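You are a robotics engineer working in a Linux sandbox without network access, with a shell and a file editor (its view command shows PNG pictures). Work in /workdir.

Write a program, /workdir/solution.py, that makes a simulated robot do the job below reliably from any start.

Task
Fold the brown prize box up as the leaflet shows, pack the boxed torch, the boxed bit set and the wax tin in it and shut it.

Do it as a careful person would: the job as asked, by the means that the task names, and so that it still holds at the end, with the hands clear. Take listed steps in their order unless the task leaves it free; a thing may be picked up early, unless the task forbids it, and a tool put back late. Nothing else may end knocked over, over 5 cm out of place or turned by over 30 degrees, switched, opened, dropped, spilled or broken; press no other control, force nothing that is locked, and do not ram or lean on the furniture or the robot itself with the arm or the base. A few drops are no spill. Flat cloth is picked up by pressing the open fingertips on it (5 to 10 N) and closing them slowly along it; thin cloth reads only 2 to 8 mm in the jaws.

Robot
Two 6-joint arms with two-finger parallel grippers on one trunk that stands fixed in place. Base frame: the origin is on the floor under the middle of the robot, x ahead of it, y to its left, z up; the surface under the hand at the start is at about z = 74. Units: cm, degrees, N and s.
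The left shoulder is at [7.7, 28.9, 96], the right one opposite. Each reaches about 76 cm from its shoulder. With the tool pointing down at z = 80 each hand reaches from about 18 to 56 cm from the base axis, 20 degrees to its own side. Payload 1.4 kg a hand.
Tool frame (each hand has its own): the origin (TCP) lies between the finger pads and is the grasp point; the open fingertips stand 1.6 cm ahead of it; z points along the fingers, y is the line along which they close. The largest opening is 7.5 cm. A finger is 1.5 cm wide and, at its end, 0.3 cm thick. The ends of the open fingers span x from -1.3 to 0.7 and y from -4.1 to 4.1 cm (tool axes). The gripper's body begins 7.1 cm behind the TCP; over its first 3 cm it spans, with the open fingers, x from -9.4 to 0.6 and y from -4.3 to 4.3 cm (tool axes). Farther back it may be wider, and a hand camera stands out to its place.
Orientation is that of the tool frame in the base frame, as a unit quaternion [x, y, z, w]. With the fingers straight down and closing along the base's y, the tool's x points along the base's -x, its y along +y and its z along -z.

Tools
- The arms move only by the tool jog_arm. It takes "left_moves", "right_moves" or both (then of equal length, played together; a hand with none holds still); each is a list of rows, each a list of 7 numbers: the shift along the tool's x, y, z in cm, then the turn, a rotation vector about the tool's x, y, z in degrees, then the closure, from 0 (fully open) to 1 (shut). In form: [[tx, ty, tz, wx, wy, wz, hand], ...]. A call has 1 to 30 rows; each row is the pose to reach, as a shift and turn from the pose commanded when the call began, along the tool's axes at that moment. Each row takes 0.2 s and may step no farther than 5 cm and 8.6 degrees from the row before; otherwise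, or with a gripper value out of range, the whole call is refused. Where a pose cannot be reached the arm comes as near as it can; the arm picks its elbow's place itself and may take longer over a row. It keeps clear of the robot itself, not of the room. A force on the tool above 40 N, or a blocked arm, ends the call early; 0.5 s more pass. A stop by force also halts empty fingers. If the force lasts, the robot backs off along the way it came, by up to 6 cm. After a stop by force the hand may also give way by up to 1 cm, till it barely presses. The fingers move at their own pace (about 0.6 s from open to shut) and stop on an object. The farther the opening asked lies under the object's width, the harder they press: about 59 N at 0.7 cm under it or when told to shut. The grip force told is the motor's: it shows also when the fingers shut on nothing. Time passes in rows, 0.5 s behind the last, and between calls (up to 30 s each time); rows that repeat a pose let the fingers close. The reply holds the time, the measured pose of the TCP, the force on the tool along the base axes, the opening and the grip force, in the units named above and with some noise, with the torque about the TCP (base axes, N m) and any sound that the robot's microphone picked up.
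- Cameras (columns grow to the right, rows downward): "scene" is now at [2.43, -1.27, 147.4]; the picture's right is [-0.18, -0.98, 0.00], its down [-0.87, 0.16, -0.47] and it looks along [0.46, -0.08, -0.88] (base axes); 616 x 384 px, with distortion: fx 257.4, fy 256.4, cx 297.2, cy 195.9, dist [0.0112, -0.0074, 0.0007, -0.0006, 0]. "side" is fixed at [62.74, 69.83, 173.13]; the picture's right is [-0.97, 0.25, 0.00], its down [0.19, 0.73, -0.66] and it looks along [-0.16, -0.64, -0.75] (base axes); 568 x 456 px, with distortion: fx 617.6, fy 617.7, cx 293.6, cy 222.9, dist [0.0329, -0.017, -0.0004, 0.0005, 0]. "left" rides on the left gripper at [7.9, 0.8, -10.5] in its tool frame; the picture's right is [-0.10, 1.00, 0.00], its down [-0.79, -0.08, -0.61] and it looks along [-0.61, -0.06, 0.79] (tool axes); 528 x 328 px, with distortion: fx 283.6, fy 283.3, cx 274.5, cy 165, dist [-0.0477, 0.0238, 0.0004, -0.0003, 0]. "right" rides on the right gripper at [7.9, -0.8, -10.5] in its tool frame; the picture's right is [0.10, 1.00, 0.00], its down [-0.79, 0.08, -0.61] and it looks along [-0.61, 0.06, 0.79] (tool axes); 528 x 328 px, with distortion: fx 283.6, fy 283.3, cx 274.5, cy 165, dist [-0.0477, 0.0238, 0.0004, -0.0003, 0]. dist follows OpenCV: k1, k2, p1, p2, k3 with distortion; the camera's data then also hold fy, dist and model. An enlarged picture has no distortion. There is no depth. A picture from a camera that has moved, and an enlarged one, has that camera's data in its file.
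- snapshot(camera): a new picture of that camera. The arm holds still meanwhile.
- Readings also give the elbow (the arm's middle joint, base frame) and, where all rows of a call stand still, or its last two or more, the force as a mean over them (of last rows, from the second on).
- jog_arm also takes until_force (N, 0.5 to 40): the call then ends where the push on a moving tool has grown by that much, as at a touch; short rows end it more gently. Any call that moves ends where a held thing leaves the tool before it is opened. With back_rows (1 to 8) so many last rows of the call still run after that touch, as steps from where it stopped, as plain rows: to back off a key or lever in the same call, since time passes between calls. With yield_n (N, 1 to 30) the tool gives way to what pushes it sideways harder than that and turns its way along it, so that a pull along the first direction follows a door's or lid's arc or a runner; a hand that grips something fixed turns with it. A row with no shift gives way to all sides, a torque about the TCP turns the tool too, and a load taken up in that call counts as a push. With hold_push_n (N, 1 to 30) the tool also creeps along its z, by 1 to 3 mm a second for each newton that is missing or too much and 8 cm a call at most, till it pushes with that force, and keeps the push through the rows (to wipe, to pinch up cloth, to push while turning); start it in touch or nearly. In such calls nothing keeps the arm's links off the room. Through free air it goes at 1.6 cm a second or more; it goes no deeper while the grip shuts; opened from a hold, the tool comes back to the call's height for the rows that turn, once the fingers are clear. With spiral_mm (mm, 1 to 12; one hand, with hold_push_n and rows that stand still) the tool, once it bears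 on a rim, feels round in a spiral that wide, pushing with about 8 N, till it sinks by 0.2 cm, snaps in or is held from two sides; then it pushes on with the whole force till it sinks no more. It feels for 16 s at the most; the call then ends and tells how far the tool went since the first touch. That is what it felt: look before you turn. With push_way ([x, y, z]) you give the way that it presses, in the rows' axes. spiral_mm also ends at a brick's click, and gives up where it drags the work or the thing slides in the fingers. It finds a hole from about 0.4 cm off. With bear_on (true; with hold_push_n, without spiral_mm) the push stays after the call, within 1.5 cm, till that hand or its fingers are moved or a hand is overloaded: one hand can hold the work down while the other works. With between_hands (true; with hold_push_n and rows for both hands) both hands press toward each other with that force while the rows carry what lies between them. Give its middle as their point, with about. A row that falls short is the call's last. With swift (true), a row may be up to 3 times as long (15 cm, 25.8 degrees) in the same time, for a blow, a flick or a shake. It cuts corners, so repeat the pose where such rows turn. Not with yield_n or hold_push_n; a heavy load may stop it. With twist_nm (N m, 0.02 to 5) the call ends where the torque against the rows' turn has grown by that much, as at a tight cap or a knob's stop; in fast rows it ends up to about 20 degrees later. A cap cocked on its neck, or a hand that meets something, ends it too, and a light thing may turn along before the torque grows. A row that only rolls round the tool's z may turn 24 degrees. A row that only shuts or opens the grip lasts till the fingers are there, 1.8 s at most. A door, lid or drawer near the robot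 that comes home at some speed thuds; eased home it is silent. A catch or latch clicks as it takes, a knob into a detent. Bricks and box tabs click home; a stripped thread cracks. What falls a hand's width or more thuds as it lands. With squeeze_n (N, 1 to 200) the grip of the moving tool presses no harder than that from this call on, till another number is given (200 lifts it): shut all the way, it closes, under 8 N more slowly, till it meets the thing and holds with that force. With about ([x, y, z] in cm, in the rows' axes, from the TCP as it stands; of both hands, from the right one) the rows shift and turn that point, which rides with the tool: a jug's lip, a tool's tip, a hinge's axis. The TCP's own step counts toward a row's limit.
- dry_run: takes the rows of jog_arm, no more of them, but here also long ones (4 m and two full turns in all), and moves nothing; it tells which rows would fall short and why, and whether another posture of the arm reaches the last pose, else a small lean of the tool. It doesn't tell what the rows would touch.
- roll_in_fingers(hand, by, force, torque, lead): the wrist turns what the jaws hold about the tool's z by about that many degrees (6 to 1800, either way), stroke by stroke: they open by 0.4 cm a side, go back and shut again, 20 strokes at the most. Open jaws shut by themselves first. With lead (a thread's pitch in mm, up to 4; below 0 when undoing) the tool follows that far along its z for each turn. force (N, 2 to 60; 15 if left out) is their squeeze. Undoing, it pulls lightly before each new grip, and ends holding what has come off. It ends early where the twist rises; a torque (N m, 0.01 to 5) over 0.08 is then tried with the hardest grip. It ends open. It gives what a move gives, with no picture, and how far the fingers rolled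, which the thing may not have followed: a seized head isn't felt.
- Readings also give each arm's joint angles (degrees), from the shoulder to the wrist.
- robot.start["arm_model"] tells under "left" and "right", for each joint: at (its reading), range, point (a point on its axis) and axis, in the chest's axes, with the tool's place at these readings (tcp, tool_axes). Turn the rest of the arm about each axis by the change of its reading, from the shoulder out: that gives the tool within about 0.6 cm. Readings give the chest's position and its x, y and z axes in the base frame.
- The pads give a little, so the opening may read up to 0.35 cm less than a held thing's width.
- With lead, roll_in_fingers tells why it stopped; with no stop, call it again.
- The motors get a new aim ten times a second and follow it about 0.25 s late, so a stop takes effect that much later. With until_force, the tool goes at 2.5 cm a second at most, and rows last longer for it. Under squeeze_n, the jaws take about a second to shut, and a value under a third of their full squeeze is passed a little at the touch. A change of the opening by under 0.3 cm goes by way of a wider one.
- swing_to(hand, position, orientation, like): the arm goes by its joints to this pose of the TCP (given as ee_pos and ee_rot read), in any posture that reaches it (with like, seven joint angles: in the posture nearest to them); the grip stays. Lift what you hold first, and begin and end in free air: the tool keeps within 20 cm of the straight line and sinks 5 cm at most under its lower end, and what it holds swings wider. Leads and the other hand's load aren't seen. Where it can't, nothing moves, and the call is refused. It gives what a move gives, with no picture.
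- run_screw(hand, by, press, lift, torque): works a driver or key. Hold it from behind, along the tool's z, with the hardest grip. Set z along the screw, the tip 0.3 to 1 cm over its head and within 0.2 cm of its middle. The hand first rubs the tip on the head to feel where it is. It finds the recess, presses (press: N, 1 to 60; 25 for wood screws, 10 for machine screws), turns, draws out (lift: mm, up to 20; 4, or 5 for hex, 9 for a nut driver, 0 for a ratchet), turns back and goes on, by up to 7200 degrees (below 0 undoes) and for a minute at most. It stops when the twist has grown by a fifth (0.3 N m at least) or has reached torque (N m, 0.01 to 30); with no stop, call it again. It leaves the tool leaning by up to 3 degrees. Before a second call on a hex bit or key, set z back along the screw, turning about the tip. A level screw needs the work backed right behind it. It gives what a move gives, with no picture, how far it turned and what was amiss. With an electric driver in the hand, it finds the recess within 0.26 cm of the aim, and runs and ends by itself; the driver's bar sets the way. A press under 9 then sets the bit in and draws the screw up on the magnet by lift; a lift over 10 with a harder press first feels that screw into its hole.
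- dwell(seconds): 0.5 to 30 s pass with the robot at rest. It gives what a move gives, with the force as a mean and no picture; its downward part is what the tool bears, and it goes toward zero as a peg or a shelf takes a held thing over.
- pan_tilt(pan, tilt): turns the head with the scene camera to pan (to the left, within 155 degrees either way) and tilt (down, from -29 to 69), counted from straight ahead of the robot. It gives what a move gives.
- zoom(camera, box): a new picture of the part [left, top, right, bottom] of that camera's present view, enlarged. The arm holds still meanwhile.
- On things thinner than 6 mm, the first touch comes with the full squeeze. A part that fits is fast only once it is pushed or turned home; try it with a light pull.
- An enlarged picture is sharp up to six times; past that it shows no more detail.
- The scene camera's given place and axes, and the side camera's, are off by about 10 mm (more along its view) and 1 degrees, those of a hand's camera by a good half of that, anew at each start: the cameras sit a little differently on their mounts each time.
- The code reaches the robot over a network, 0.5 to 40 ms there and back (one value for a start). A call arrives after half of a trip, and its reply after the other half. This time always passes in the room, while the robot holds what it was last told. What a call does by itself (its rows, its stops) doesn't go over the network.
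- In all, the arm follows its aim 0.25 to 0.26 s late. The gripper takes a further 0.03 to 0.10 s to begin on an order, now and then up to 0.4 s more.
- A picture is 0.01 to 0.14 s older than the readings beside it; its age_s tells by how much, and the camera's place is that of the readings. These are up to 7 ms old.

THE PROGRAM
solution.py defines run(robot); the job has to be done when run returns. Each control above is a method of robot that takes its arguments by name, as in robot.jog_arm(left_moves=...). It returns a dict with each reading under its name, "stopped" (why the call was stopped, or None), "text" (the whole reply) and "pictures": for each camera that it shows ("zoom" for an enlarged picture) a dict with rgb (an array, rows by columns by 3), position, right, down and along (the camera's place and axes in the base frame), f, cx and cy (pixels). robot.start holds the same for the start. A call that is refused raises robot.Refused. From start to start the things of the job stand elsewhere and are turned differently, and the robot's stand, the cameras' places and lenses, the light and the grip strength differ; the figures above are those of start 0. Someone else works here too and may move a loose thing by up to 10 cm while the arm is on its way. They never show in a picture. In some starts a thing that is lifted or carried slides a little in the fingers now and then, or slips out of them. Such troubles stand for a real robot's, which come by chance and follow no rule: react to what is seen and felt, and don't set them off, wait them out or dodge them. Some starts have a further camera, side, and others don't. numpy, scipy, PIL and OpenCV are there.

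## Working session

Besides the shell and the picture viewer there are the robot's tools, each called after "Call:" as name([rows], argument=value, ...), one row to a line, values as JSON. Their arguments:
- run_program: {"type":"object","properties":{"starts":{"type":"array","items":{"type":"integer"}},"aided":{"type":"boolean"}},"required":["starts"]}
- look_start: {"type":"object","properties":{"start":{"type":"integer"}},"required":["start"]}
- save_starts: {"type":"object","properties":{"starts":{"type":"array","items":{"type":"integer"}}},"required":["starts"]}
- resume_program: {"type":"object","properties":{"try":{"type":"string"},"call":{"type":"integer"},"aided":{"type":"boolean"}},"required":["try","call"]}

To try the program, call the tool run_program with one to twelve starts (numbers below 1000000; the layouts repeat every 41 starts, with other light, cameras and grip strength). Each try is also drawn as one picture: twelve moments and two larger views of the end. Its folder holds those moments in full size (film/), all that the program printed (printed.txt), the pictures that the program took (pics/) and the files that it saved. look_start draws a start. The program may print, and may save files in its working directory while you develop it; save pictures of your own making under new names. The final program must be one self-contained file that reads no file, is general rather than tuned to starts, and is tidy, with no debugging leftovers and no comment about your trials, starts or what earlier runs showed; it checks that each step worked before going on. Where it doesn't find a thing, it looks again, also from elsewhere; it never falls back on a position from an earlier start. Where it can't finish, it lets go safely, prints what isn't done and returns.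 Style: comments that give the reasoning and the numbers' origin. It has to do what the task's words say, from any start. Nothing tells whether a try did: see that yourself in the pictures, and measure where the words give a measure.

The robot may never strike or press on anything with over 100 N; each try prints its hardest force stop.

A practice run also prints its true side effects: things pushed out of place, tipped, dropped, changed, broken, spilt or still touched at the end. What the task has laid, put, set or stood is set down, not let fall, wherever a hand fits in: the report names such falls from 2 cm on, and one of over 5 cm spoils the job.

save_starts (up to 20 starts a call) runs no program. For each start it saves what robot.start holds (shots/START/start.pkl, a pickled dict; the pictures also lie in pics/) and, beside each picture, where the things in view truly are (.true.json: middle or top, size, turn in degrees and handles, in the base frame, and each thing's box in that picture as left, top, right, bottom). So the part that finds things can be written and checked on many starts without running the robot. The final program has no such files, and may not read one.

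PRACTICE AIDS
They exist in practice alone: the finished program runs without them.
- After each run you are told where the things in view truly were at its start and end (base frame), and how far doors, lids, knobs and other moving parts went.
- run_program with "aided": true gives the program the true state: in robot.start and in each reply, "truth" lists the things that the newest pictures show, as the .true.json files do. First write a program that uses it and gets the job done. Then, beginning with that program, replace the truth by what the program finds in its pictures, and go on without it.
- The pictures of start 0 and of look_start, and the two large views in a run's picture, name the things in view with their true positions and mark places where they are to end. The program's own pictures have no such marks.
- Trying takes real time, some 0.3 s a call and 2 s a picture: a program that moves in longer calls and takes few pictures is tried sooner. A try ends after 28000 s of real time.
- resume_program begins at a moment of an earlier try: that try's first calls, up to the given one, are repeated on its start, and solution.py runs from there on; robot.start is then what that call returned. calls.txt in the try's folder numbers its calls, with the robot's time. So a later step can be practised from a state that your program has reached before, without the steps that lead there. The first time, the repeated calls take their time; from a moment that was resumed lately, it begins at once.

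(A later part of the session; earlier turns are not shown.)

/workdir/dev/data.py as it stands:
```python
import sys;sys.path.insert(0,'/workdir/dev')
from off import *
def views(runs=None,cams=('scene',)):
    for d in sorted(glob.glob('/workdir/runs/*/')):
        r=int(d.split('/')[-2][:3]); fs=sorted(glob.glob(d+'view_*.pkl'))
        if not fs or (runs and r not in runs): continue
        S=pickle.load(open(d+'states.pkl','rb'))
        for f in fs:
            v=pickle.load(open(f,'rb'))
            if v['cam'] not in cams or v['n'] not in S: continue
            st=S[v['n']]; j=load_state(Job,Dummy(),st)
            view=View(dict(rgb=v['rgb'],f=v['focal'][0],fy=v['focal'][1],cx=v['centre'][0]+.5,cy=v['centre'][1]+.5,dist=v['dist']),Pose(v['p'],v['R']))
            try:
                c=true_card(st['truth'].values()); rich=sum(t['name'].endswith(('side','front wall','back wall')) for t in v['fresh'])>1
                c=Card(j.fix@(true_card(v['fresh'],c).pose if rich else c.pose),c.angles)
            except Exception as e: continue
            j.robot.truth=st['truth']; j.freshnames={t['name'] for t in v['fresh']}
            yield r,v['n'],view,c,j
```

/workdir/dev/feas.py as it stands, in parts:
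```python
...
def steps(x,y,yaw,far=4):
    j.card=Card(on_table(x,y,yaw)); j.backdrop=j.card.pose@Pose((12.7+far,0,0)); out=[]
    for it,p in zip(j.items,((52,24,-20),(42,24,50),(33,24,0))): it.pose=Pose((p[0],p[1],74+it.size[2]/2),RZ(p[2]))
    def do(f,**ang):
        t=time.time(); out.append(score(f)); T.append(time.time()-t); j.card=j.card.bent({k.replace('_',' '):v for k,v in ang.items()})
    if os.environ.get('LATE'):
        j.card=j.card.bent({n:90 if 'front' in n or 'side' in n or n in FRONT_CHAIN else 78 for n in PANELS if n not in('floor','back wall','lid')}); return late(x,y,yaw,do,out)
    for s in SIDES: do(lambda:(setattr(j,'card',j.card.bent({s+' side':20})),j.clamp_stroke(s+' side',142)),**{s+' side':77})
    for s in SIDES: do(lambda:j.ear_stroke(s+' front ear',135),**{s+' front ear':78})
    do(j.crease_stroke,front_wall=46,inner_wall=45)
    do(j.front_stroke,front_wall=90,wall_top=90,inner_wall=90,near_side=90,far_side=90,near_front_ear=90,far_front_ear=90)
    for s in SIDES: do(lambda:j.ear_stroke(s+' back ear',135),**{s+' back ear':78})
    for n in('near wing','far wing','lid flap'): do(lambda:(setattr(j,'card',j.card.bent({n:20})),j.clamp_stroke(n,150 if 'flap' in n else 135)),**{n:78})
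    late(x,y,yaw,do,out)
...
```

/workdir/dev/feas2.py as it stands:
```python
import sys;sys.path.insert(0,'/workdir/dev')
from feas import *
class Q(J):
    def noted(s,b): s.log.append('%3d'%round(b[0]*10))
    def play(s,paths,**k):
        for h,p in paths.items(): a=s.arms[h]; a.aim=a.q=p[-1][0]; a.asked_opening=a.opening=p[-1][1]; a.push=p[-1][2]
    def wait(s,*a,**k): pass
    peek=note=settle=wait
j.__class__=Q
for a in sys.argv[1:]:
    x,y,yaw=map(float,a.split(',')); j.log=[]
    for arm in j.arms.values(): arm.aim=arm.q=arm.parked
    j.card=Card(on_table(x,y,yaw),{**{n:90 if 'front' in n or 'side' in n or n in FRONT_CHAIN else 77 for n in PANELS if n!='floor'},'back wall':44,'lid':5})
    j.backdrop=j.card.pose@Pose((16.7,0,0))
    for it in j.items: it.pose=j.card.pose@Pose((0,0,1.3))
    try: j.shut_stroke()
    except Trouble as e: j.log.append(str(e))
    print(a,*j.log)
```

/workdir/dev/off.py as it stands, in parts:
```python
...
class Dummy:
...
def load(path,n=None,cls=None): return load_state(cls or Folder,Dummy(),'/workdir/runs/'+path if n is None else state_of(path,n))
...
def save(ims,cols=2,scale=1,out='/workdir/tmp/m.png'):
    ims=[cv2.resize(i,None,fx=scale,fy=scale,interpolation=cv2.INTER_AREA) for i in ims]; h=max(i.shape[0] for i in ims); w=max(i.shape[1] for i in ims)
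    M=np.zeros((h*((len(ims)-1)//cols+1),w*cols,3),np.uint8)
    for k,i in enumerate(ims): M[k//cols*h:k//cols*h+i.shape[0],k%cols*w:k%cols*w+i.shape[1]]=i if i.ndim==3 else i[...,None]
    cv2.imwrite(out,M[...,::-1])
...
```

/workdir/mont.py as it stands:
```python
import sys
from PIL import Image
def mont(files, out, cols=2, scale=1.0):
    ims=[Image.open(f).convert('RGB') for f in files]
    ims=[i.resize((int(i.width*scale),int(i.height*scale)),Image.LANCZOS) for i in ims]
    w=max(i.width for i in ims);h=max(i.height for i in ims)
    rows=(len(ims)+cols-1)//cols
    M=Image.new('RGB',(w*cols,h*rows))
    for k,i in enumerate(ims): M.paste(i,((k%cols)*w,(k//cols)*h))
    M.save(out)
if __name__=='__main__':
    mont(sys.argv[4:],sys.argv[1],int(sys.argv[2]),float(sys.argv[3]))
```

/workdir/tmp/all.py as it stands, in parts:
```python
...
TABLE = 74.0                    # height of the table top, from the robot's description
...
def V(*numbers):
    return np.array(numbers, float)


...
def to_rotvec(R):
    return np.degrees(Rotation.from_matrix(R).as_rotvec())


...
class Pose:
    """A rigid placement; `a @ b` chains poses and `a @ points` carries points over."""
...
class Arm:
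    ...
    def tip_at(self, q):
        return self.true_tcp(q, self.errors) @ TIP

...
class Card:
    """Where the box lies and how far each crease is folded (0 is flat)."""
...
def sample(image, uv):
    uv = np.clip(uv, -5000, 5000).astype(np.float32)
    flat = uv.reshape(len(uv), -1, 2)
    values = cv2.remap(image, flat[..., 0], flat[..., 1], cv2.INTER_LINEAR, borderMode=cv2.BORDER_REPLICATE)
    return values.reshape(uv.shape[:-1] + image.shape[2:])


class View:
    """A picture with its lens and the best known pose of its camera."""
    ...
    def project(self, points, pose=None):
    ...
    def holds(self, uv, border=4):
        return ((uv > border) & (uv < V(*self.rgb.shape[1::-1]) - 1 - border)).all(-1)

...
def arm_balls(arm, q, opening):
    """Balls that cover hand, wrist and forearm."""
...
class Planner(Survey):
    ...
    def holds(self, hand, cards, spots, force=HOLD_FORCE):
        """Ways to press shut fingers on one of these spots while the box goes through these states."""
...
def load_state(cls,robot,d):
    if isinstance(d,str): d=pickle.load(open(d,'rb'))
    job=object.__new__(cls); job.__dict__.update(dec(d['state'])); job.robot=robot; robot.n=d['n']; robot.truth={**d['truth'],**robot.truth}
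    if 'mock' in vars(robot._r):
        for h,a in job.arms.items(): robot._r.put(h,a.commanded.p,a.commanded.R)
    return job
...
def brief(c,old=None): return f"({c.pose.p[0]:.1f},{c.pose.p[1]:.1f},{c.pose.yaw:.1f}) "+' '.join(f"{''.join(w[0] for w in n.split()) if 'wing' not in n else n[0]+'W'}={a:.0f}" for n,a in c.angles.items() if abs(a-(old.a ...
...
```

Call:
run_program(starts=[1,2,9,17,19], aided=true)

```text
start 1: the program ran to its end; ended at 4 s after 7 calls; force stops 0; side effects: none; picture: runs/067_start1/film.png
truly, at the start (base frame, cm): brown prize box middle [50.6, -4.4, 74.1], turned 169.0 degrees; boxed torch middle [43.5, 27.8, 75.3], turned 159.0 degrees; brown prize box inside top [50.5, -4.6, 74.3], turned 169.0 degrees; boxed bit set middle [41.0, 17.2, 75.0], turned 133.0 degrees; wax tin middle [53.1, 16.5, 75.0], turned 89.0 degrees; brown prize box right back ear middle [38.2, -11.8, 74.1], turned to 0.0 degrees (shut 90.0, open 0.0); brown prize box right side middle [40.1, -2.3, 74.1], turned to 0.0 degrees (shut 90.0, open 0.0); brown prize box right front ear middle [42.1, 7.4, 74.1], turned to -0.0 degrees (shut 90.0, open 0.0); brown prize box right lid wing middle [37.2, -21.3, 74.1], turned to 0.0 degrees (shut 90.0, open 0.0); brown prize box back wall middle [48.6, -14.0, 74.1], turned to -0.0 degrees (shut 90.0, open 0.0); brown prize box lid middle [46.8, -23.0, 74.1], turned to 0.0 degrees (shut 90.0, open 0.0); brown prize box inner wall middle [53.4, 9.7, 74.1], turned to 0.0 degrees (shut 90.0, open 0.0); brown prize box wall top middle [53.0, 7.4, 74.1], turned to 0.0 degrees (shut 90.0, open 0.0); brown prize box front wall middle [52.5, 5.1, 74.1], turned to -0.0 degrees (shut 90.0, open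 0.0); steel ball middle [47.3, 37.0, 75.9], turned -90.0 degrees; steel ball middle [47.3, 41.0, 75.9], turned -90.0 degrees
truly, at the end (base frame, cm): brown prize box middle [50.6, -4.4, 74.1], turned 169.0 degrees; boxed torch middle [43.5, 27.8, 75.3], turned 159.0 degrees; brown prize box inside top [50.5, -4.6, 74.3], turned 169.0 degrees; boxed bit set middle [41.0, 17.2, 75.0], turned 133.0 degrees; wax tin middle [53.1, 16.5, 75.0], turned 89.0 degrees; thumb nut middle [40.2, 44.5, 74.6], turned -90.0 degrees; thumb nut middle [40.2, 50.5, 74.6], turned -90.0 degrees; brown prize box right lid wing middle [37.2, -21.3, 74.1], turned to 0.0 degrees (shut 90.0, open 0.0); brown prize box lid flap middle [45.1, -31.6, 74.1], turned to 0.0 degrees (shut 90.0, open 0.0); steel ball middle [47.3, 41.0, 75.9], turned -90.0 degrees; steel ball middle [47.3, 37.0, 75.9], turned -90.0 degrees; steel ball middle [47.3, 45.0, 75.9], turned -90.0 degrees; steel ball middle [47.3, 49.0, 75.9], turned -90.0 degrees; teal cell middle [51.5, 38.8, 75.7], turned -90.0 degrees; brown prize box lid middle [46.8, -23.0, 74.1], turned to 0.0 degrees (shut 90.0, open 0.0); teal cell middle [51.5, 47.2, 75.7], turned -90.0 degrees
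truly, parts that move: brown prize box right back ear turns from 90 (shut) to 0 (open) degrees: 0 at the start, 0 to 0 on the way, 0 at the end; brown prize box right side turns from 90 (shut) to 0 (open) degrees: 0 at the start, 0 to 0 on the way, 0 at the end; brown prize box right front ear turns from 90 (shut) to 0 (open) degrees: -0 at the start, -0 to -0 on the way, -0 at the end; brown prize box right lid wing turns from 90 (shut) to 0 (open) degrees: 0 at the start, 0 to 0 on the way, 0 at the end; brown prize box back wall turns from 90 (shut) to 0 (open) degrees: -0 at the start, -0 to -0 on the way, -0 at the end; brown prize box lid turns from 90 (shut) to 0 (open) degrees: 0 at the start, 0 to 0 on the way, 0 at the end; brown prize box inner wall turns from 90 (shut) to 0 (open) degrees: 0 at the start, 0 to 0 on the way, 0 at the end; brown prize box wall top turns from 90 (shut) to 0 (open) degrees: 0 at the start, 0 to 0 on the way, 0 at the end
end call 7 t 3.8 cpu 1

start 2: the program ran to its end; ended at 5 s after 7 calls; force stops 0; side effects: none; picture: runs/067_start2/film.png
truly, at the start (base frame, cm): brown prize box middle [36.6, -7.3, 74.1], turned -177.0 degrees; boxed torch middle [52.9, 19.3, 75.3], turned 51.0 degrees; brown prize box inside top [36.6, -7.4, 74.3], turned -177.0 degrees; boxed bit set middle [33.6, 14.9, 75.0], turned 17.0 degrees; wax tin middle [23.4, 13.2, 75.0], turned -109.0 degrees; brown prize box right side middle [25.9, -7.8, 74.1], turned to 0.0 degrees (shut 90.0, open 0.0); brown prize box right front ear middle [25.4, 2.0, 74.1], turned to -0.0 degrees (shut 90.0, open 0.0); brown prize box front wall middle [36.1, 2.5, 74.1], turned to -0.0 degrees (shut 90.0, open 0.0); brown prize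 box wall top middle [36.0, 4.8, 74.1], turned to 0.0 degrees (shut 90.0, open 0.0); brown prize box right back ear middle [26.5, -17.5, 74.1], turned to 0.0 degrees (shut 90.0, open 0.0); steel ball middle [32.3, 32.0, 75.9], turned -90.0 degrees; brown prize box inner wall middle [35.9, 7.2, 74.1], turned to 0.0 degrees (shut 90.0, open 0.0); teal cell middle [36.5, 33.8, 75.7], turned -90.0 degrees; brown prize box back wall middle [37.2, -17.0, 74.1], turned to -0.0 degrees (shut 90.0, open 0.0); steel ball middle [32.3, 36.0, 75.9], turned -90.0 degrees; steel ball middle [32.3, 40.0, 75.9], turned -90.0 degrees
truly, at the end (base frame, cm): brown prize box middle [36.6, -7.3, 74.1], turned -177.0 degrees; boxed torch middle [52.9, 19.3, 75.3], turned 51.0 degrees; brown prize box inside top [36.6, -7.4, 74.3], turned -177.0 degrees; boxed bit set middle [33.6, 14.9, 75.0], turned 17.0 degrees; wax tin middle [23.4, 13.2, 75.0], turned -109.0 degrees; steel ball middle [32.3, 40.0, 75.9], turned -90.0 degrees; thumb nut middle [25.2, 39.5, 74.6], turned -90.0 degrees; steel ball middle [32.3, 36.0, 75.9], turned -90.0 degrees; steel ball middle [32.3, 44.0, 75.9], turned -90.0 degrees; steel ball middle [32.3, 32.0, 75.9], turned -90.0 degrees; thumb nut middle [25.2, 45.5, 74.6], turned -90.0 degrees; teal cell middle [36.5, 42.2, 75.7], turned -90.0 degrees; teal cell middle [36.5, 33.8, 75.7], turned -90.0 degrees; brown prize box right lid wing middle [27.9, -27.0, 74.1], turned to 0.0 degrees (shut 90.0, open 0.0); control board middle [41.4, 38.0, 76.8], turned -90.0 degrees; brown prize box lid flap middle [38.1, -34.9, 74.1], turned to 0.0 degrees (shut 90.0, open 0.0)
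truly, parts that move: brown prize box right side turns from 90 (shut) to 0 (open) degrees: 0 at the start, 0 to 0 on the way, 0 at the end; brown prize box right front ear turns from 90 (shut) to 0 (open) degrees: -0 at the start, -0 to -0 on the way, -0 at the end; brown prize box front wall turns from 90 (shut) to 0 (open) degrees: -0 at the start, -0 to -0 on the way, -0 at the end; brown prize box wall top turns from 90 (shut) to 0 (open) degrees: 0 at the start, 0 to 0 on the way, 0 at the end; brown prize box right back ear turns from 90 (shut) to 0 (open) degrees: 0 at the start, 0 to 0 on the way, 0 at the end; brown prize box inner wall turns from 90 (shut) to 0 (open) degrees: 0 at the start, 0 to 0 on the way, 0 at the end; brown prize box back wall turns from 90 (shut) to 0 (open) degrees: -0 at the start, -0 to -0 on the way, -0 at the end; brown prize box right lid wing turns from 90 (shut) to 0 (open) degrees: 0 at the start, 0 to 0 on the way, 0 at the end
end call 7 t 4.1 cpu 1

start 9: the program ran to its end; ended at 5 s after 7 calls; force stops 0; side effects: none; picture: runs/067_start9/film.png
truly, at the start (base frame, cm): brown prize box middle [31.5, -35.4, 74.1], turned 131.0 degrees; boxed torch middle [65.2, -20.0, 75.3], turned -86.0 degrees; brown prize box inside top [31.4, -35.5, 74.3], turned 131.0 degrees; boxed bit set middle [53.9, -22.5, 75.0], turned 162.0 degrees; wax tin middle [41.9, -9.8, 75.0], turned 122.0 degrees; brown prize box back wall middle [24.2, -41.8, 74.1], turned to -0.0 degrees (shut 90.0, open 0.0); brown prize box right back ear middle [17.2, -33.7, 74.1], turned to 0.0 degrees (shut 90.0, open 0.0); brown prize box right side middle [24.4, -27.3, 74.1], turned to 0.0 degrees (shut 90.0, open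 0.0); brown prize box lid middle [17.3, -47.9, 74.1], turned to 0.0 degrees (shut 90.0, open 0.0); brown prize box left back ear middle [31.3, -49.8, 74.1], turned to 0.0 degrees (shut 90.0, open 0.0); brown prize box front wall middle [38.8, -29.0, 74.1], turned to -0.0 degrees (shut 90.0, open 0.0); brown prize box left side middle [38.6, -43.4, 74.1], turned to 0.0 degrees (shut 90.0, open 0.0); brown prize box right front ear middle [31.9, -20.8, 74.1], turned to -0.0 degrees (shut 90.0, open 0.0); brown prize box wall top middle [40.6, -27.4, 74.1], turned to 0.0 degrees (shut 90.0, open 0.0); brown prize box left lid wing middle [23.5, -55.4, 74.1], turned to 0.0 degrees (shut 90.0, open 0.0); brown prize box inner wall middle [42.4, -25.8, 74.1], turned to 0.0 degrees (shut 90.0, open 0.0)
truly, at the end (base frame, cm): brown prize box middle [31.5, -35.4, 74.1], turned 131.0 degrees; boxed torch middle [65.2, -20.0, 75.3], turned -86.0 degrees; brown prize box inside top [31.4, -35.5, 74.3], turned 131.0 degrees; boxed bit set middle [53.9, -22.5, 75.0], turned 162.0 degrees; wax tin middle [41.9, -9.8, 75.0], turned 122.0 degrees; brown prize box back wall middle [24.2, -41.8, 74.1], turned to -0.0 degrees (shut 90.0, open 0.0); brown prize box right back ear middle [17.2, -33.7, 74.1], turned to 0.0 degrees (shut 90.0, open 0.0); brown prize box right side middle [24.4, -27.3, 74.1], turned to 0.0 degrees (shut 90.0, open 0.0); brown prize box lid middle [17.3, -47.9, 74.1], turned to 0.0 degrees (shut 90.0, open 0.0); brown prize box left back ear middle [31.3, -49.8, 74.1], turned to 0.0 degrees (shut 90.0, open 0.0); brown prize box left side middle [38.6, -43.4, 74.1], turned to 0.0 degrees (shut 90.0, open 0.0); box leaflet middle [45.6, -54.5, 87.3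], turned -139.0 degrees; brown prize box front wall middle [38.8, -29.0, 74.1], turned to -0.0 degrees (shut 90.0, open 0.0); brown prize box left lid wing middle [23.5, -55.4, 74.1], turned to 0.0 degrees (shut 90.0, open 0.0); brown prize box right front ear middle [31.9, -20.8, 74.1], turned to -0.0 degrees (shut 90.0, open 0.0); brown prize box wall top middle [40.6, -27.4, 74.1], turned to 0.0 degrees (shut 90.0, open 0.0)
truly, parts that move: brown prize box back wall turns from 90 (shut) to 0 (open) degrees: -0 at the start, -0 to -0 on the way, -0 at the end; brown prize box right back ear turns from 90 (shut) to 0 (open) degrees: 0 at the start, 0 to 0 on the way, 0 at the end; brown prize box right side turns from 90 (shut) to 0 (open) degrees: 0 at the start, 0 to 0 on the way, 0 at the end; brown prize box lid turns from 90 (shut) to 0 (open) degrees: 0 at the start, 0 to 0 on the way, 0 at the end; brown prize box left back ear turns from 90 (shut) to 0 (open) degrees: 0 at the start, 0 to 0 on the way, 0 at the end; brown prize box front wall turns from 90 (shut) to 0 (open) degrees: -0 at the start, -0 to -0 on the way, -0 at the end; brown prize box left side turns from 90 (shut) to 0 (open) degrees: 0 at the start, 0 to 0 on the way, 0 at the end; brown prize box right front ear turns from 90 (shut) to 0 (open) degrees: -0 at the start, -0 to -0 on the way, -0 at the end
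end call 7 t 4.5 cpu 1

start 17: the program ran to its end; ended at 5 s after 7 calls; force stops 0; side effects: none; picture: runs/067_start17/film.png
truly, at the start (base frame, cm): brown prize box middle [42.4, -6.5, 74.1], turned -178.0 degrees; boxed torch middle [66.4, 14.8, 75.3], turned -32.0 degrees; brown prize box inside top [42.4, -6.7, 74.3], turned -178.0 degrees; boxed bit set middle [41.6, 14.2, 75.0], turned 145.0 degrees; wax tin middle [51.8, 18.1, 75.0], turned 72.0 degrees; steel ball middle [42.3, 32.0, 75.9], turned -90.0 degrees; brown prize box right side middle [31.7, -7.0, 74.1], turned to 0.0 degrees (shut 90.0, open 0.0); steel ball middle [42.3, 36.0, 75.9], turned -90.0 degrees; brown prize box right back ear middle [32.1, -16.6, 74.1], turned to 0.0 degrees (shut 90.0, open 0.0); teal cell middle [46.5, 33.8, 75.7], turned -90.0 degrees; brown prize box right front ear middle [31.3, 2.9, 74.1], turned to -0.0 degrees (shut 90.0, open 0.0); thumb nut middle [35.2, 39.5, 74.6], turned -90.0 degrees; brown prize box inner wall middle [41.8, 7.9, 74.1], turned to 0.0 degrees (shut 90.0, open 0.0); steel ball middle [42.3, 40.0, 75.9], turned -90.0 degrees; brown prize box wall top middle [41.9, 5.6, 74.1], turned to 0.0 degrees (shut 90.0, open 0.0); brown prize box front wall middle [42.0, 3.2, 74.1], turned to -0.0 degrees (shut 90.0, open 0.0)
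truly, at the end (base frame, cm): brown prize box middle [42.4, -6.5, 74.1], turned -178.0 degrees; boxed torch middle [66.4, 14.8, 75.3], turned -32.0 degrees; brown prize box inside top [42.4, -6.7, 74.3], turned -178.0 degrees; boxed bit set middle [41.6, 14.2, 75.0], turned 145.0 degrees; wax tin middle [51.8, 18.1, 75.0], turned 72.0 degrees; thumb nut middle [35.2, 39.5, 74.6], turned -90.0 degrees; thumb nut middle [35.2, 45.5, 74.6], turned -90.0 degrees; brown prize box right lid wing middle [33.4, -26.1, 74.1], turned to 0.0 degrees (shut 90.0, open 0.0); steel ball middle [42.3, 40.0, 75.9], turned -90.0 degrees; steel ball middle [42.3, 36.0, 75.9], turned -90.0 degrees; steel ball middle [42.3, 44.0, 75.9], turned -90.0 degrees; steel ball middle [42.3, 32.0, 75.9], turned -90.0 degrees; brown prize box lid flap middle [43.5, -34.2, 74.1], turned to 0.0 degrees (shut 90.0, open 0.0); teal cell middle [46.5, 42.2, 75.7], turned -90.0 degrees; teal cell middle [46.5, 33.8, 75.7], turned -90.0 degrees; brown prize box lid middle [43.2, -25.4, 74.1], turned to 0.0 degrees (shut 90.0, open 0.0)
truly, parts that move: brown prize box right side turns from 90 (shut) to 0 (open) degrees: 0 at the start, 0 to 0 on the way, 0 at the end; brown prize box right back ear turns from 90 (shut) to 0 (open) degrees: 0 at the start, 0 to 0 on the way, 0 at the end; brown prize box right front ear turns from 90 (shut) to 0 (open) degrees: -0 at the start, -0 to -0 on the way, -0 at the end; brown prize box inner wall turns from 90 (shut) to 0 (open) degrees: 0 at the start, 0 to 0 on the way, 0 at the end; brown prize box wall top turns from 90 (shut) to 0 (open) degrees: 0 at the start, 0 to 0 on the way, 0 at the end; brown prize box front wall turns from 90 (shut) to 0 (open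) degrees: -0 at the start, -0 to -0 on the way, -0 at the end; brown prize box right lid wing turns from 90 (shut) to 0 (open) degrees: 0 at the start, 0 to 0 on the way, 0 at the end; brown prize box lid flap turns from 90 (shut) to 0 (open) degrees: 0 at the start, 0 to 0 on the way, 0 at the end
end call 7 t 3.9 cpu 1

start 19: the program ran to its end; ended at 4 s after 7 calls; force stops 0; side effects: none; picture: runs/067_start19/film.png
truly, at the start (base frame, cm): brown prize box middle [35.8, -17.9, 74.1], turned 159.0 degrees; boxed torch middle [53.9, 16.6, 75.3], turned -37.0 degrees; brown prize box inside top [35.7, -18.0, 74.3], turned 159.0 degrees; boxed bit set middle [41.5, 9.3, 75.0], turned 51.0 degrees; wax tin middle [32.8, 5.8, 75.0], turned -38.0 degrees; steel ball middle [37.3, 27.0, 75.9], turned -90.0 degrees; teal cell middle [41.5, 28.8, 75.7], turned -90.0 degrees; steel ball middle [37.3, 31.0, 75.9], turned -90.0 degrees; brown prize box right side middle [25.8, -14.1, 74.1], turned to 0.0 degrees (shut 90.0, open 0.0); brown prize box right front ear middle [29.2, -4.9, 74.1], turned to -0.0 degrees (shut 90.0, open 0.0); brown prize box front wall middle [39.2, -8.8, 74.1], turned to -0.0 degrees (shut 90.0, open 0.0); brown prize box wall top middle [40.0, -6.5, 74.1], turned to -0.0 degrees (shut 90.0, open 0.0); steel ball middle [37.3, 35.0, 75.9], turned -90.0 degrees; brown prize box inner wall middle [40.9, -4.3, 74.1], turned to 0.0 degrees (shut 90.0, open 0.0); thumb nut middle [30.2, 34.5, 74.6], turned -90.0 degrees; control board middle [46.4, 33.0, 76.8], turned -90.0 degrees
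truly, at the end (base frame, cm): brown prize box middle [35.8, -17.9, 74.1], turned 159.0 degrees; boxed torch middle [53.9, 16.6, 75.3], turned -37.0 degrees; brown prize box inside top [35.7, -18.0, 74.3], turned 159.0 degrees; boxed bit set middle [41.5, 9.3, 75.0], turned 51.0 degrees; wax tin middle [32.8, 5.8, 75.0], turned -38.0 degrees; thumb nut middle [30.2, 40.5, 74.6], turned -90.0 degrees; thumb nut middle [30.2, 34.5, 74.6], turned -90.0 degrees; brown prize box lid middle [29.1, -35.6, 74.1], turned to -0.0 degrees (shut 90.0, open 0.0); brown prize box lid flap middle [26.1, -43.8, 74.1], turned to 0.0 degrees (shut 90.0, open 0.0); brown prize box right lid wing middle [19.9, -32.4, 74.1], turned to 0.0 degrees (shut 90.0, open 0.0); steel ball middle [37.3, 39.0, 75.9], turned -90.0 degrees; steel ball middle [37.3, 35.0, 75.9], turned -90.0 degrees; steel ball middle [37.3, 31.0, 75.9], turned -90.0 degrees; brown prize box left lid wing middle [38.2, -39.3, 74.1], turned to 0.0 degrees (shut 90.0, open 0.0); brown prize box back wall middle [32.4, -27.0, 74.1], turned to -0.0 degrees (shut 90.0, open 0.0); steel ball middle [37.3, 27.0, 75.9], turned -90.0 degrees
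truly, parts that move: brown prize box right side turns from 90 (shut) to 0 (open) degrees: 0 at the start, 0 to 0 on the way, 0 at the end; brown prize box right front ear turns from 90 (shut) to 0 (open) degrees: -0 at the start, -0 to -0 on the way, -0 at the end; brown prize box front wall turns from 90 (shut) to 0 (open) degrees: -0 at the start, -0 to -0 on the way, -0 at the end; brown prize box wall top turns from 90 (shut) to 0 (open) degrees: -0 at the start, -0 to -0 on the way, -0 at the end; brown prize box inner wall turns from 90 (shut) to 0 (open) degrees: 0 at the start, 0 to 0 on the way, 0 at the end; brown prize box lid turns from 90 (shut) to 0 (open) degrees: -0 at the start, -0 to -0 on the way, -0 at the end; brown prize box lid flap turns from 90 (shut) to 0 (open) degrees: 0 at the start, 0 to 0 on the way, 0 at the end; brown prize box right lid wing turns from 90 (shut) to 0 (open) degrees: 0 at the start, 0 to 0 on the way, 0 at the end
end call 7 t 3.7 cpu 1
```

```bash
cd /workdir && cat >> dev/data.py <<'E'
def raw(pattern):
    for f in sorted(glob.glob('/workdir/runs/'+pattern)):
        v=pickle.load(open(f,'rb')); S=pickle.load(open(os.path.dirname(f)+'/states.pkl','rb'))
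        view=View(dict(rgb=v['rgb'],f=v['focal'][0],fy=v['focal'][1],cx=v['centre'][0]+.5,cy=v['centre'][1]+.5,dist=v['dist']),Pose(v['p'],v['R']))
        yield f.split('/')[-2],v,view,S
E
cat > dev/t3.py <<'E'
import sys;sys.path.insert(0,'/workdir/dev')
from data import *
ims=[]
for name,v,view,S in raw('067*/view_0003.pkl'):
    j=load_state(Job,Dummy(),S[max(S)]); view.pose=j.head_fix@view.pose
    X,Y=np.arange(85,0,-.25),np.arange(60,-75,-.25)
    g=np.stack([*np.meshgrid(X,Y,indexing='ij'),np.full((len(X),len(Y)),TABLE)],-1); uv=view.project(g)
    ims.append((sample(view.rgb,uv)*view.holds(uv,0)[...,None]).astype(np.uint8))
    if name.endswith('17'): whole=view.rgb[20:360,40:580]
    print(name,brief(Card(j.box)),j.head_fix.p,to_rotvec(j.head_fix.R),view.cast)
save(ims+[whole],3,0.9)
E
python dev/t3.py
```

```text
067_start1 (48.3,-4.2,-12.0)  [ 1.87 -1.93 -2.45] [-0.81 -0.78  0.5 ] 1.09208
067_start17 (40.1,-7.1,4.0)  [ 1.82  0.02 -1.81] [ 0.79 -1.09  0.72] 1.1162344
067_start19 (36.7,-17.5,-20.0)  [-0.25 -0.53  0.31] [-0.12 -0.19  0.19] 1.1328524
067_start2 (36.1,-6.6,4.0)  [ 0.7  -1.83 -1.97] [-0.56 -0.08  0.69] 1.1877545
067_start9 (33.4,-34.4,-44.0)  [-0.15 -1.02 -0.57] [ 0.11 -0.44  4.74] 1.2759502
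```

View /workdir/tmp/m.png

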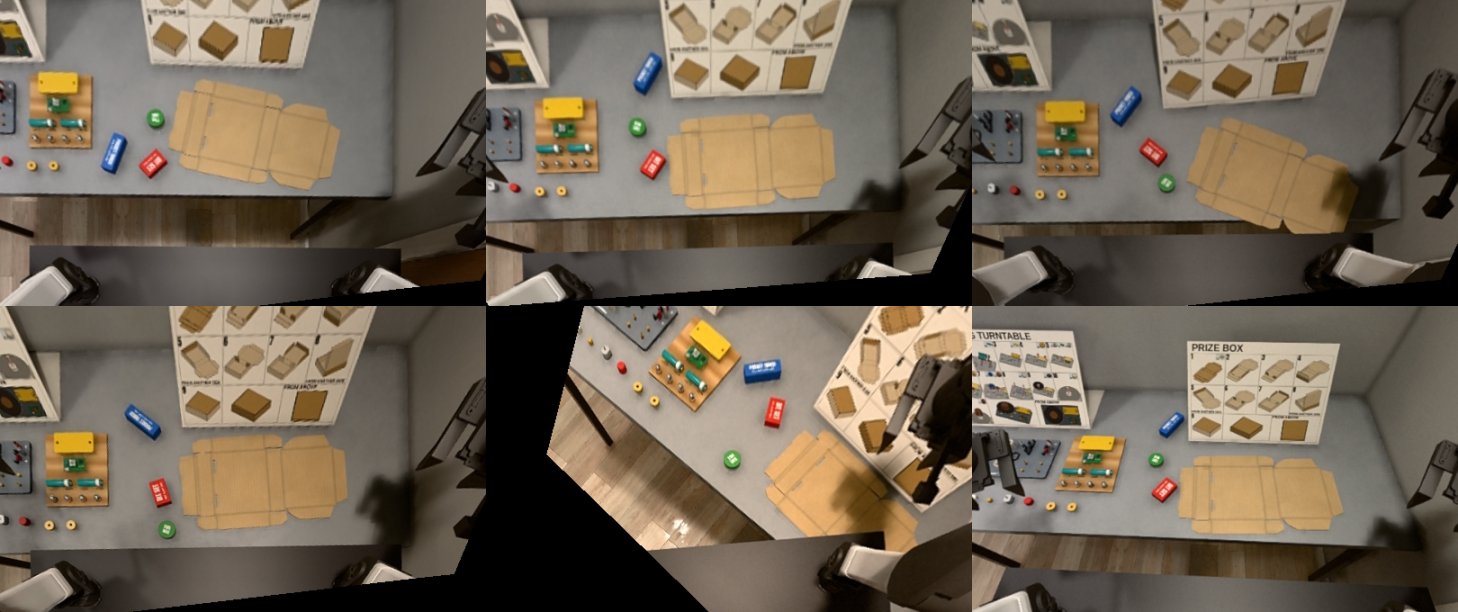

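```bash
cd /workdir && sed -i 's/    j.card=Card(on_table(x,y,yaw)); j.backdrop=j.card.pose@Pose((12.7+far,0,0)); out=\[\]/    j.card=Card(on_table(x,y,yaw)); j.backdrop=on_table(x+20.5,y,0); j.wall=min(-47,y-34); out=[]/' dev/feas.py && export OMP_NUM_THREADS=1 && (python dev/feas.py 31,-7,0 31,-7,8 36,-7,0 36,-7,8 36,-12,0 36,-18,0 36,-18,-10 36,-18,10 > tmp/f1.txt & python dev/feas.py 41,-4,0 41,-8,0 41,-8,8 41,-14,0 46,-3,0 46,-8,0 46,-8,10 46,-14,0 > tmp/f2.txt; wait); cat tmp/f1.txt tmp/f2.txt; python - <<'E'
import sys;sys.path.insert(0,'/workdir/dev')
from off import *
j=load('010_start16/ck_cal.pkl'); a=j.arms['right']; a.errors*=0
for q in ([-25,-20,112,70,0,0],[-15,-20,112,70,0,0],[-20,-35,120,70,0,0],[-15,-30,112,75,0,0]):
    b=arm_balls(a,V(*q),7.5); print(q,a.tip_at(V(*q)).p,(b[:,1]-b[:,3]).min(),(b[:,0]-b[:,3])[b[:,2]<99].min(initial=99), (-1.3+(b[:,1]+b[:,3]+1.3)*73.4/(147.4-b[:,2])).max())
E
```

```text
               ns   fs  nfe  ffe  pre roll  nbe  fbe   nW   fW flap lift back  tor  bit  tin shut
 31  -7   0  r  6 r  8 l  7 l  7 l 10 l  6 r  7 r  7 r  7 r  8 r  4 r  9 r  3 l  9 l 10 l  4 r  3
 31  -7   8  l  6 r  8 l  6 l  7 l  9 l  7 r  7 r  8 r  8 r  6 r  4 r  9 r  6 l  8 l 10 l 10 r  5
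 36  -7   0  l  5 r  7 l  7 l  7 l  8 l  8 r  7 r  7 r  8 r  8 r  4 r  9 r  4 l 10 l  9 l  4 r  1
 36  -7   8  l  5 r  7 l  7 l  7 l  8 l  7 r  7 r  7 r  6 r  6 r  5 r  9 r  5 l 10 l 10 l  4 r  4
 36 -12   0  r  5 r  8 l  7 l  7 l  8 l  8 r  7 r  7 r  8 r  8   -- r  6   xx l 10 l  8 l  6 r -1
 36 -18   0  r  6 r  8 l  7 l  6 l  2 l  8 r  8 r  7 r  8 r  8   -- r  9   xx l  7 l  8   -- r -3
 36 -18 -10  r  6 r  7 l  7 l  6 l  7 l  9 r  7 r  7 r  8 r  8   -- r  6   xx l  8 l  7 l -4   xx
 36 -18  10  r  6 r  8 l  7 l  7 l -4 l  7 r  8 r  7 r  7 r  6 r -9 r  9   xx l  8 r  1 l  2 r  6
[0.8 0.7 2.3 1.9 2.3 1.  1.7 2.5 0.5 0.6 2.2 1.3 1.1 0.9 3.  3.  0.1]
               ns   fs  nfe  ffe  pre roll  nbe  fbe   nW   fW flap lift back  tor  bit  tin shut
 41  -4   0  l  4 r  5 l  7 l  7 l  8 r  7 r  7 r  7 r  6 r  8 r  4 r  9 r  6 l 10 l 10 l  8 r -1
 41  -8   0  r  4 r  5 l  7 l  6 l  8 l  7 r  7 r  7 r  6 r  8 r  4 r  8 r  5 l  9 l  8 l  6 r -4
 41  -8   8  l  4 r  6 l  7 l  7 l  7 r  7 r  8 r  7 r  5 r  6 r  5 r  9 r  5 l 10 l  7 l  6 r  0
 41 -14   0  r  4 r  8 l  7 l  6 l  7 l  8 r  8 r  7 r  6 r  8   -- r  5   xx l  8 l  7 l -4   xx
 46  -3   0  r  2 r -6 l  7 l  6 l  8 r  5 r  7 r  7 r  4 r  6 r  4 r  8 r  8 l  8 l  8 l  8 r -8
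 46  -8   0  r  2 r -4 l  7 l  6 l  7 l  6 r  7 r  7 r  4 r  6 r  5 r  2 r  6 l  8 l  7 l  6   xx
 46  -8  10  l  1   -- l  7 l  6 l  6 r  5 r  8 r  6 r  3   -- r  5 r  6 r  4 l 10 l  4 l -1 r -1
 46 -14   0  r  3 r  3 l  7 l  6   xx l  5 r  7 r  7 r  4 r  6   --   xx   xx l  7 l  7   --   xx
[1.3 0.8 2.2 1.3 1.6 0.7 2.1 1.6 1.  0.5 2.  1.1 1.1 0.9 1.5 3.  0.2]
[-25, -20, 112, 70, 0, 0] [ 25.29 -39.   100.44] -46.85397932296248 99.0 -54.36901892704068
[-15, -20, 112, 70, 0, 0] [ 26.56 -35.51 100.44] -42.717946232160074 99.0 -48.53314425525091
[-20, -35, 120, 70, 0, 0] [ 22.39 -35.97 100.89] -43.11259584201423 99.0 -49.81411210653394
[-15, -30, 112, 75, 0, 0] [ 23.42 -34.67 103.11] -41.661868423382344 99.0 -49.996416277798716
```

```bash
cd /workdir && sed -i 's/    j.backdrop=j.card.pose@Pose((16.7,0,0))/    j.backdrop=on_table(x+25,y,0); j.wall=-47/' dev/feas2.py && export OMP_NUM_THREADS=1 && (python dev/feas2.py {28,31,34,37},-7,{0,8,16,24} > tmp/f1.txt & python dev/feas2.py {40,43},{-4,-9},{8,16,24,32} > tmp/f2.txt; wait); paste tmp/f1.txt tmp/f2.txt | cut -c1-150
```

```text
28,-7,0   1   8   8   8	40,-4,8   2   9   8   8
28,-7,8   2   8   8   8	40,-4,16   5   8   8   8
28,-7,16   4   8   8   8	40,-4,24   6   8   8   8
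28,-7,24   7   9   8   8	40,-4,32   7   5   9   8
31,-7,0   3   8   8   8	40,-9,8   1   2   6   8
31,-7,8   5   8   8   8	40,-9,16   6   1   7   8
31,-7,16   6   9   8   8	40,-9,24   6   0   6   8
31,-7,24   7   8   8   8	40,-9,32   5   0   6   8
34,-7,0   1   8   8   8	43,-4,8   1   9   6   8
34,-7,8   5   9   8   8	43,-4,16   4   8   7   8
34,-7,16   6   9   8   8	43,-4,24   6   5   8   8
34,-7,24   7   8   8   8	43,-4,32   5   3   8   8
37,-7,0   1   9   7   7	43,-9,8   0   3   6   8
37,-7,8   4   9   8   8	43,-9,16   3   2   6   8
37,-7,16   6   8   8   8	43,-9,24   6   0   6   8
37,-7,24   7   8   8   8	43,-9,32   4  -1   5   7
```

```bash
cd /workdir && sed -i "s/j.backdrop=on_table(x+20.5,y,0)/j.backdrop=on_table(far if far>20 else x+20.5,y,0)/" dev/feas.py && export OMP_NUM_THREADS=1 && (python dev/feas.py 30,-7,3,52 29,-7,10,52 32,-7,18,52 32,-7,14,57 35,-7,18,57 > tmp/f1.txt & python dev/feas.py 35,-7,18,62 40,-7,18,67 41,-5,14,67 44,-12,0,67 45,-12,-6,67 > tmp/f2.txt; wait); cat tmp/f1.txt tmp/f2.txt | grep -v '^\['
```

```text
               ns   fs  nfe  ffe  pre roll  nbe  fbe   nW   fW flap lift back  tor  bit  tin shut
 30  -7   3  r  5 r  8 l  6 l  7 l 10 l  7 r  7 r  8 r  7 r  8 r  4 r  9 r  5 l 10 l 10 l  3 r  4
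 29  -7  10  l  5 r  8 l  3 l  7 l 10 l  5 r  7 r  8 r  7 r  8 r  5 r  9 r  4 l 10 l 10 l  3 r  5
 32  -7  18  l  7 r  8 l  5 l  7 l  9 r  7 r  8 r  8 r  8 r  4 r  5 r  9 r  2 l  9 l 10 l  4 r  7
 32  -7  14  l  7 r  8 l  5 l  7 l  8 r  7 r  8 r  8 r  8 r  8 r  5 r  9 r  4 l 10 l 10 l  4 r  6
 35  -7  18  l  7 r  8 l  6 l  7 l  8 r  8 r  8 r  7 r  6 r  6 r  5 r  9 r  3 l 10 l 10 l  4 r  6
               ns   fs  nfe  ffe  pre roll  nbe  fbe   nW   fW flap lift back  tor  bit  tin shut
 35  -7  18  l  7 r  8 l  6 l  7 l  8 r  8 r  8 r  7 r  6 r  8 r  5 r  9 r  3 l 10 l 10 l  4 r  6
 40  -7  18  l  5 r  6 l  7 l  7 l  7 l  8 r  8 r  7 r  4 r  6 r  5 r  8 r  5 l 10 l  8 l  5 r  6
 41  -5  14  l  5 l  3 l  7 l  7 l  8 l  8 r  8 r  7 r  4 r  6 r  6 r  7 r  6 l 10 l  8 l  5 r  5
 44 -12   0  r  3 r  6 l  7 l  6 l  7 l  7 r  7 r  7 r  4 r  6   -- r  4   xx l  8 l  7 l -4   xx
 45 -12  -6  r  3 r  5 l  7 l  5 l  7 l  6 r  7 r  7 r  6 r  8 r -8   xx   xx l  7 l  2   --   xx
```

```bash
cd /workdir; for d in runs/067*; do ls -l --time-style=full-iso $d/view_0003.pkl $d/view_0007.pkl $d/film.png | awk '{printf "%s ", substr($7,1,12)}'; echo $d; done; cat runs/067_start1/calls.txt | cut -c1-120; ls runs/067_start1 runs/067_start1/pics | head -40 | tr '\n' ' '
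```

```text
00:00:00.000 04:23:35.470 04:23:39.262 runs/067_start1
00:00:00.000 04:23:34.502 04:23:37.826 runs/067_start17
00:00:00.000 04:23:34.190 04:23:37.483 runs/067_start19
00:00:00.000 04:23:58.434 04:24:01.699 runs/067_start2
00:00:00.000 04:23:34.851 04:23:38.535 runs/067_start9
1 2.8 s jog_arm
2 3.8 s pan_tilt
3 3.8 s snapshot
4 4.2 s zoom
5 4.3 s zoom
6 4.3 s zoom
7 4.3 s zoom
runs/067_start1: calls.txt film film.png index.pkl pics printed.txt solution.py states.pkl view_0003.pkl view_0004.pkl view_0005.pkl view_0006.pkl view_0007.pkl  runs/067_start1/pics: 000_left.json 000_left.png 000_right.json 000_right.png 000_scene.json 000_scene.png 000_side.json 000_side.png 003_scene.json 003_scene.png 004_zoom.json 004_zoom.png 005_zoom.json 005_zoom.png 006_zoom.json 006_zoom.png 007_zoom.json 007_zoom.png 
```

```bash
cd /workdir && python mont.py tmp/m.png 4 0.62 runs/067_start{1,9}/pics/00{5,6,7}_zoom.png runs/064_start16/pics/*left.png 2>&1 | tail -1; ls runs/064_start16/pics | grep png | tr '\n' ' '
```

```text
465_zoom.png 471_zoom.png 475_zoom.png 488_zoom.png 492_zoom.png 495_left.png 499_left.png 503_zoom.png 513_right.png 517_right.png 521_zoom.png 524_left.png 528_left.png 532_zoom.png 544_zoom.png 550_zoom.png 552_zoom.png 554_zoom.png 556_zoom.png 558_zoom.png 562_zoom.png 564_zoom.png 566_zoom.png 
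```

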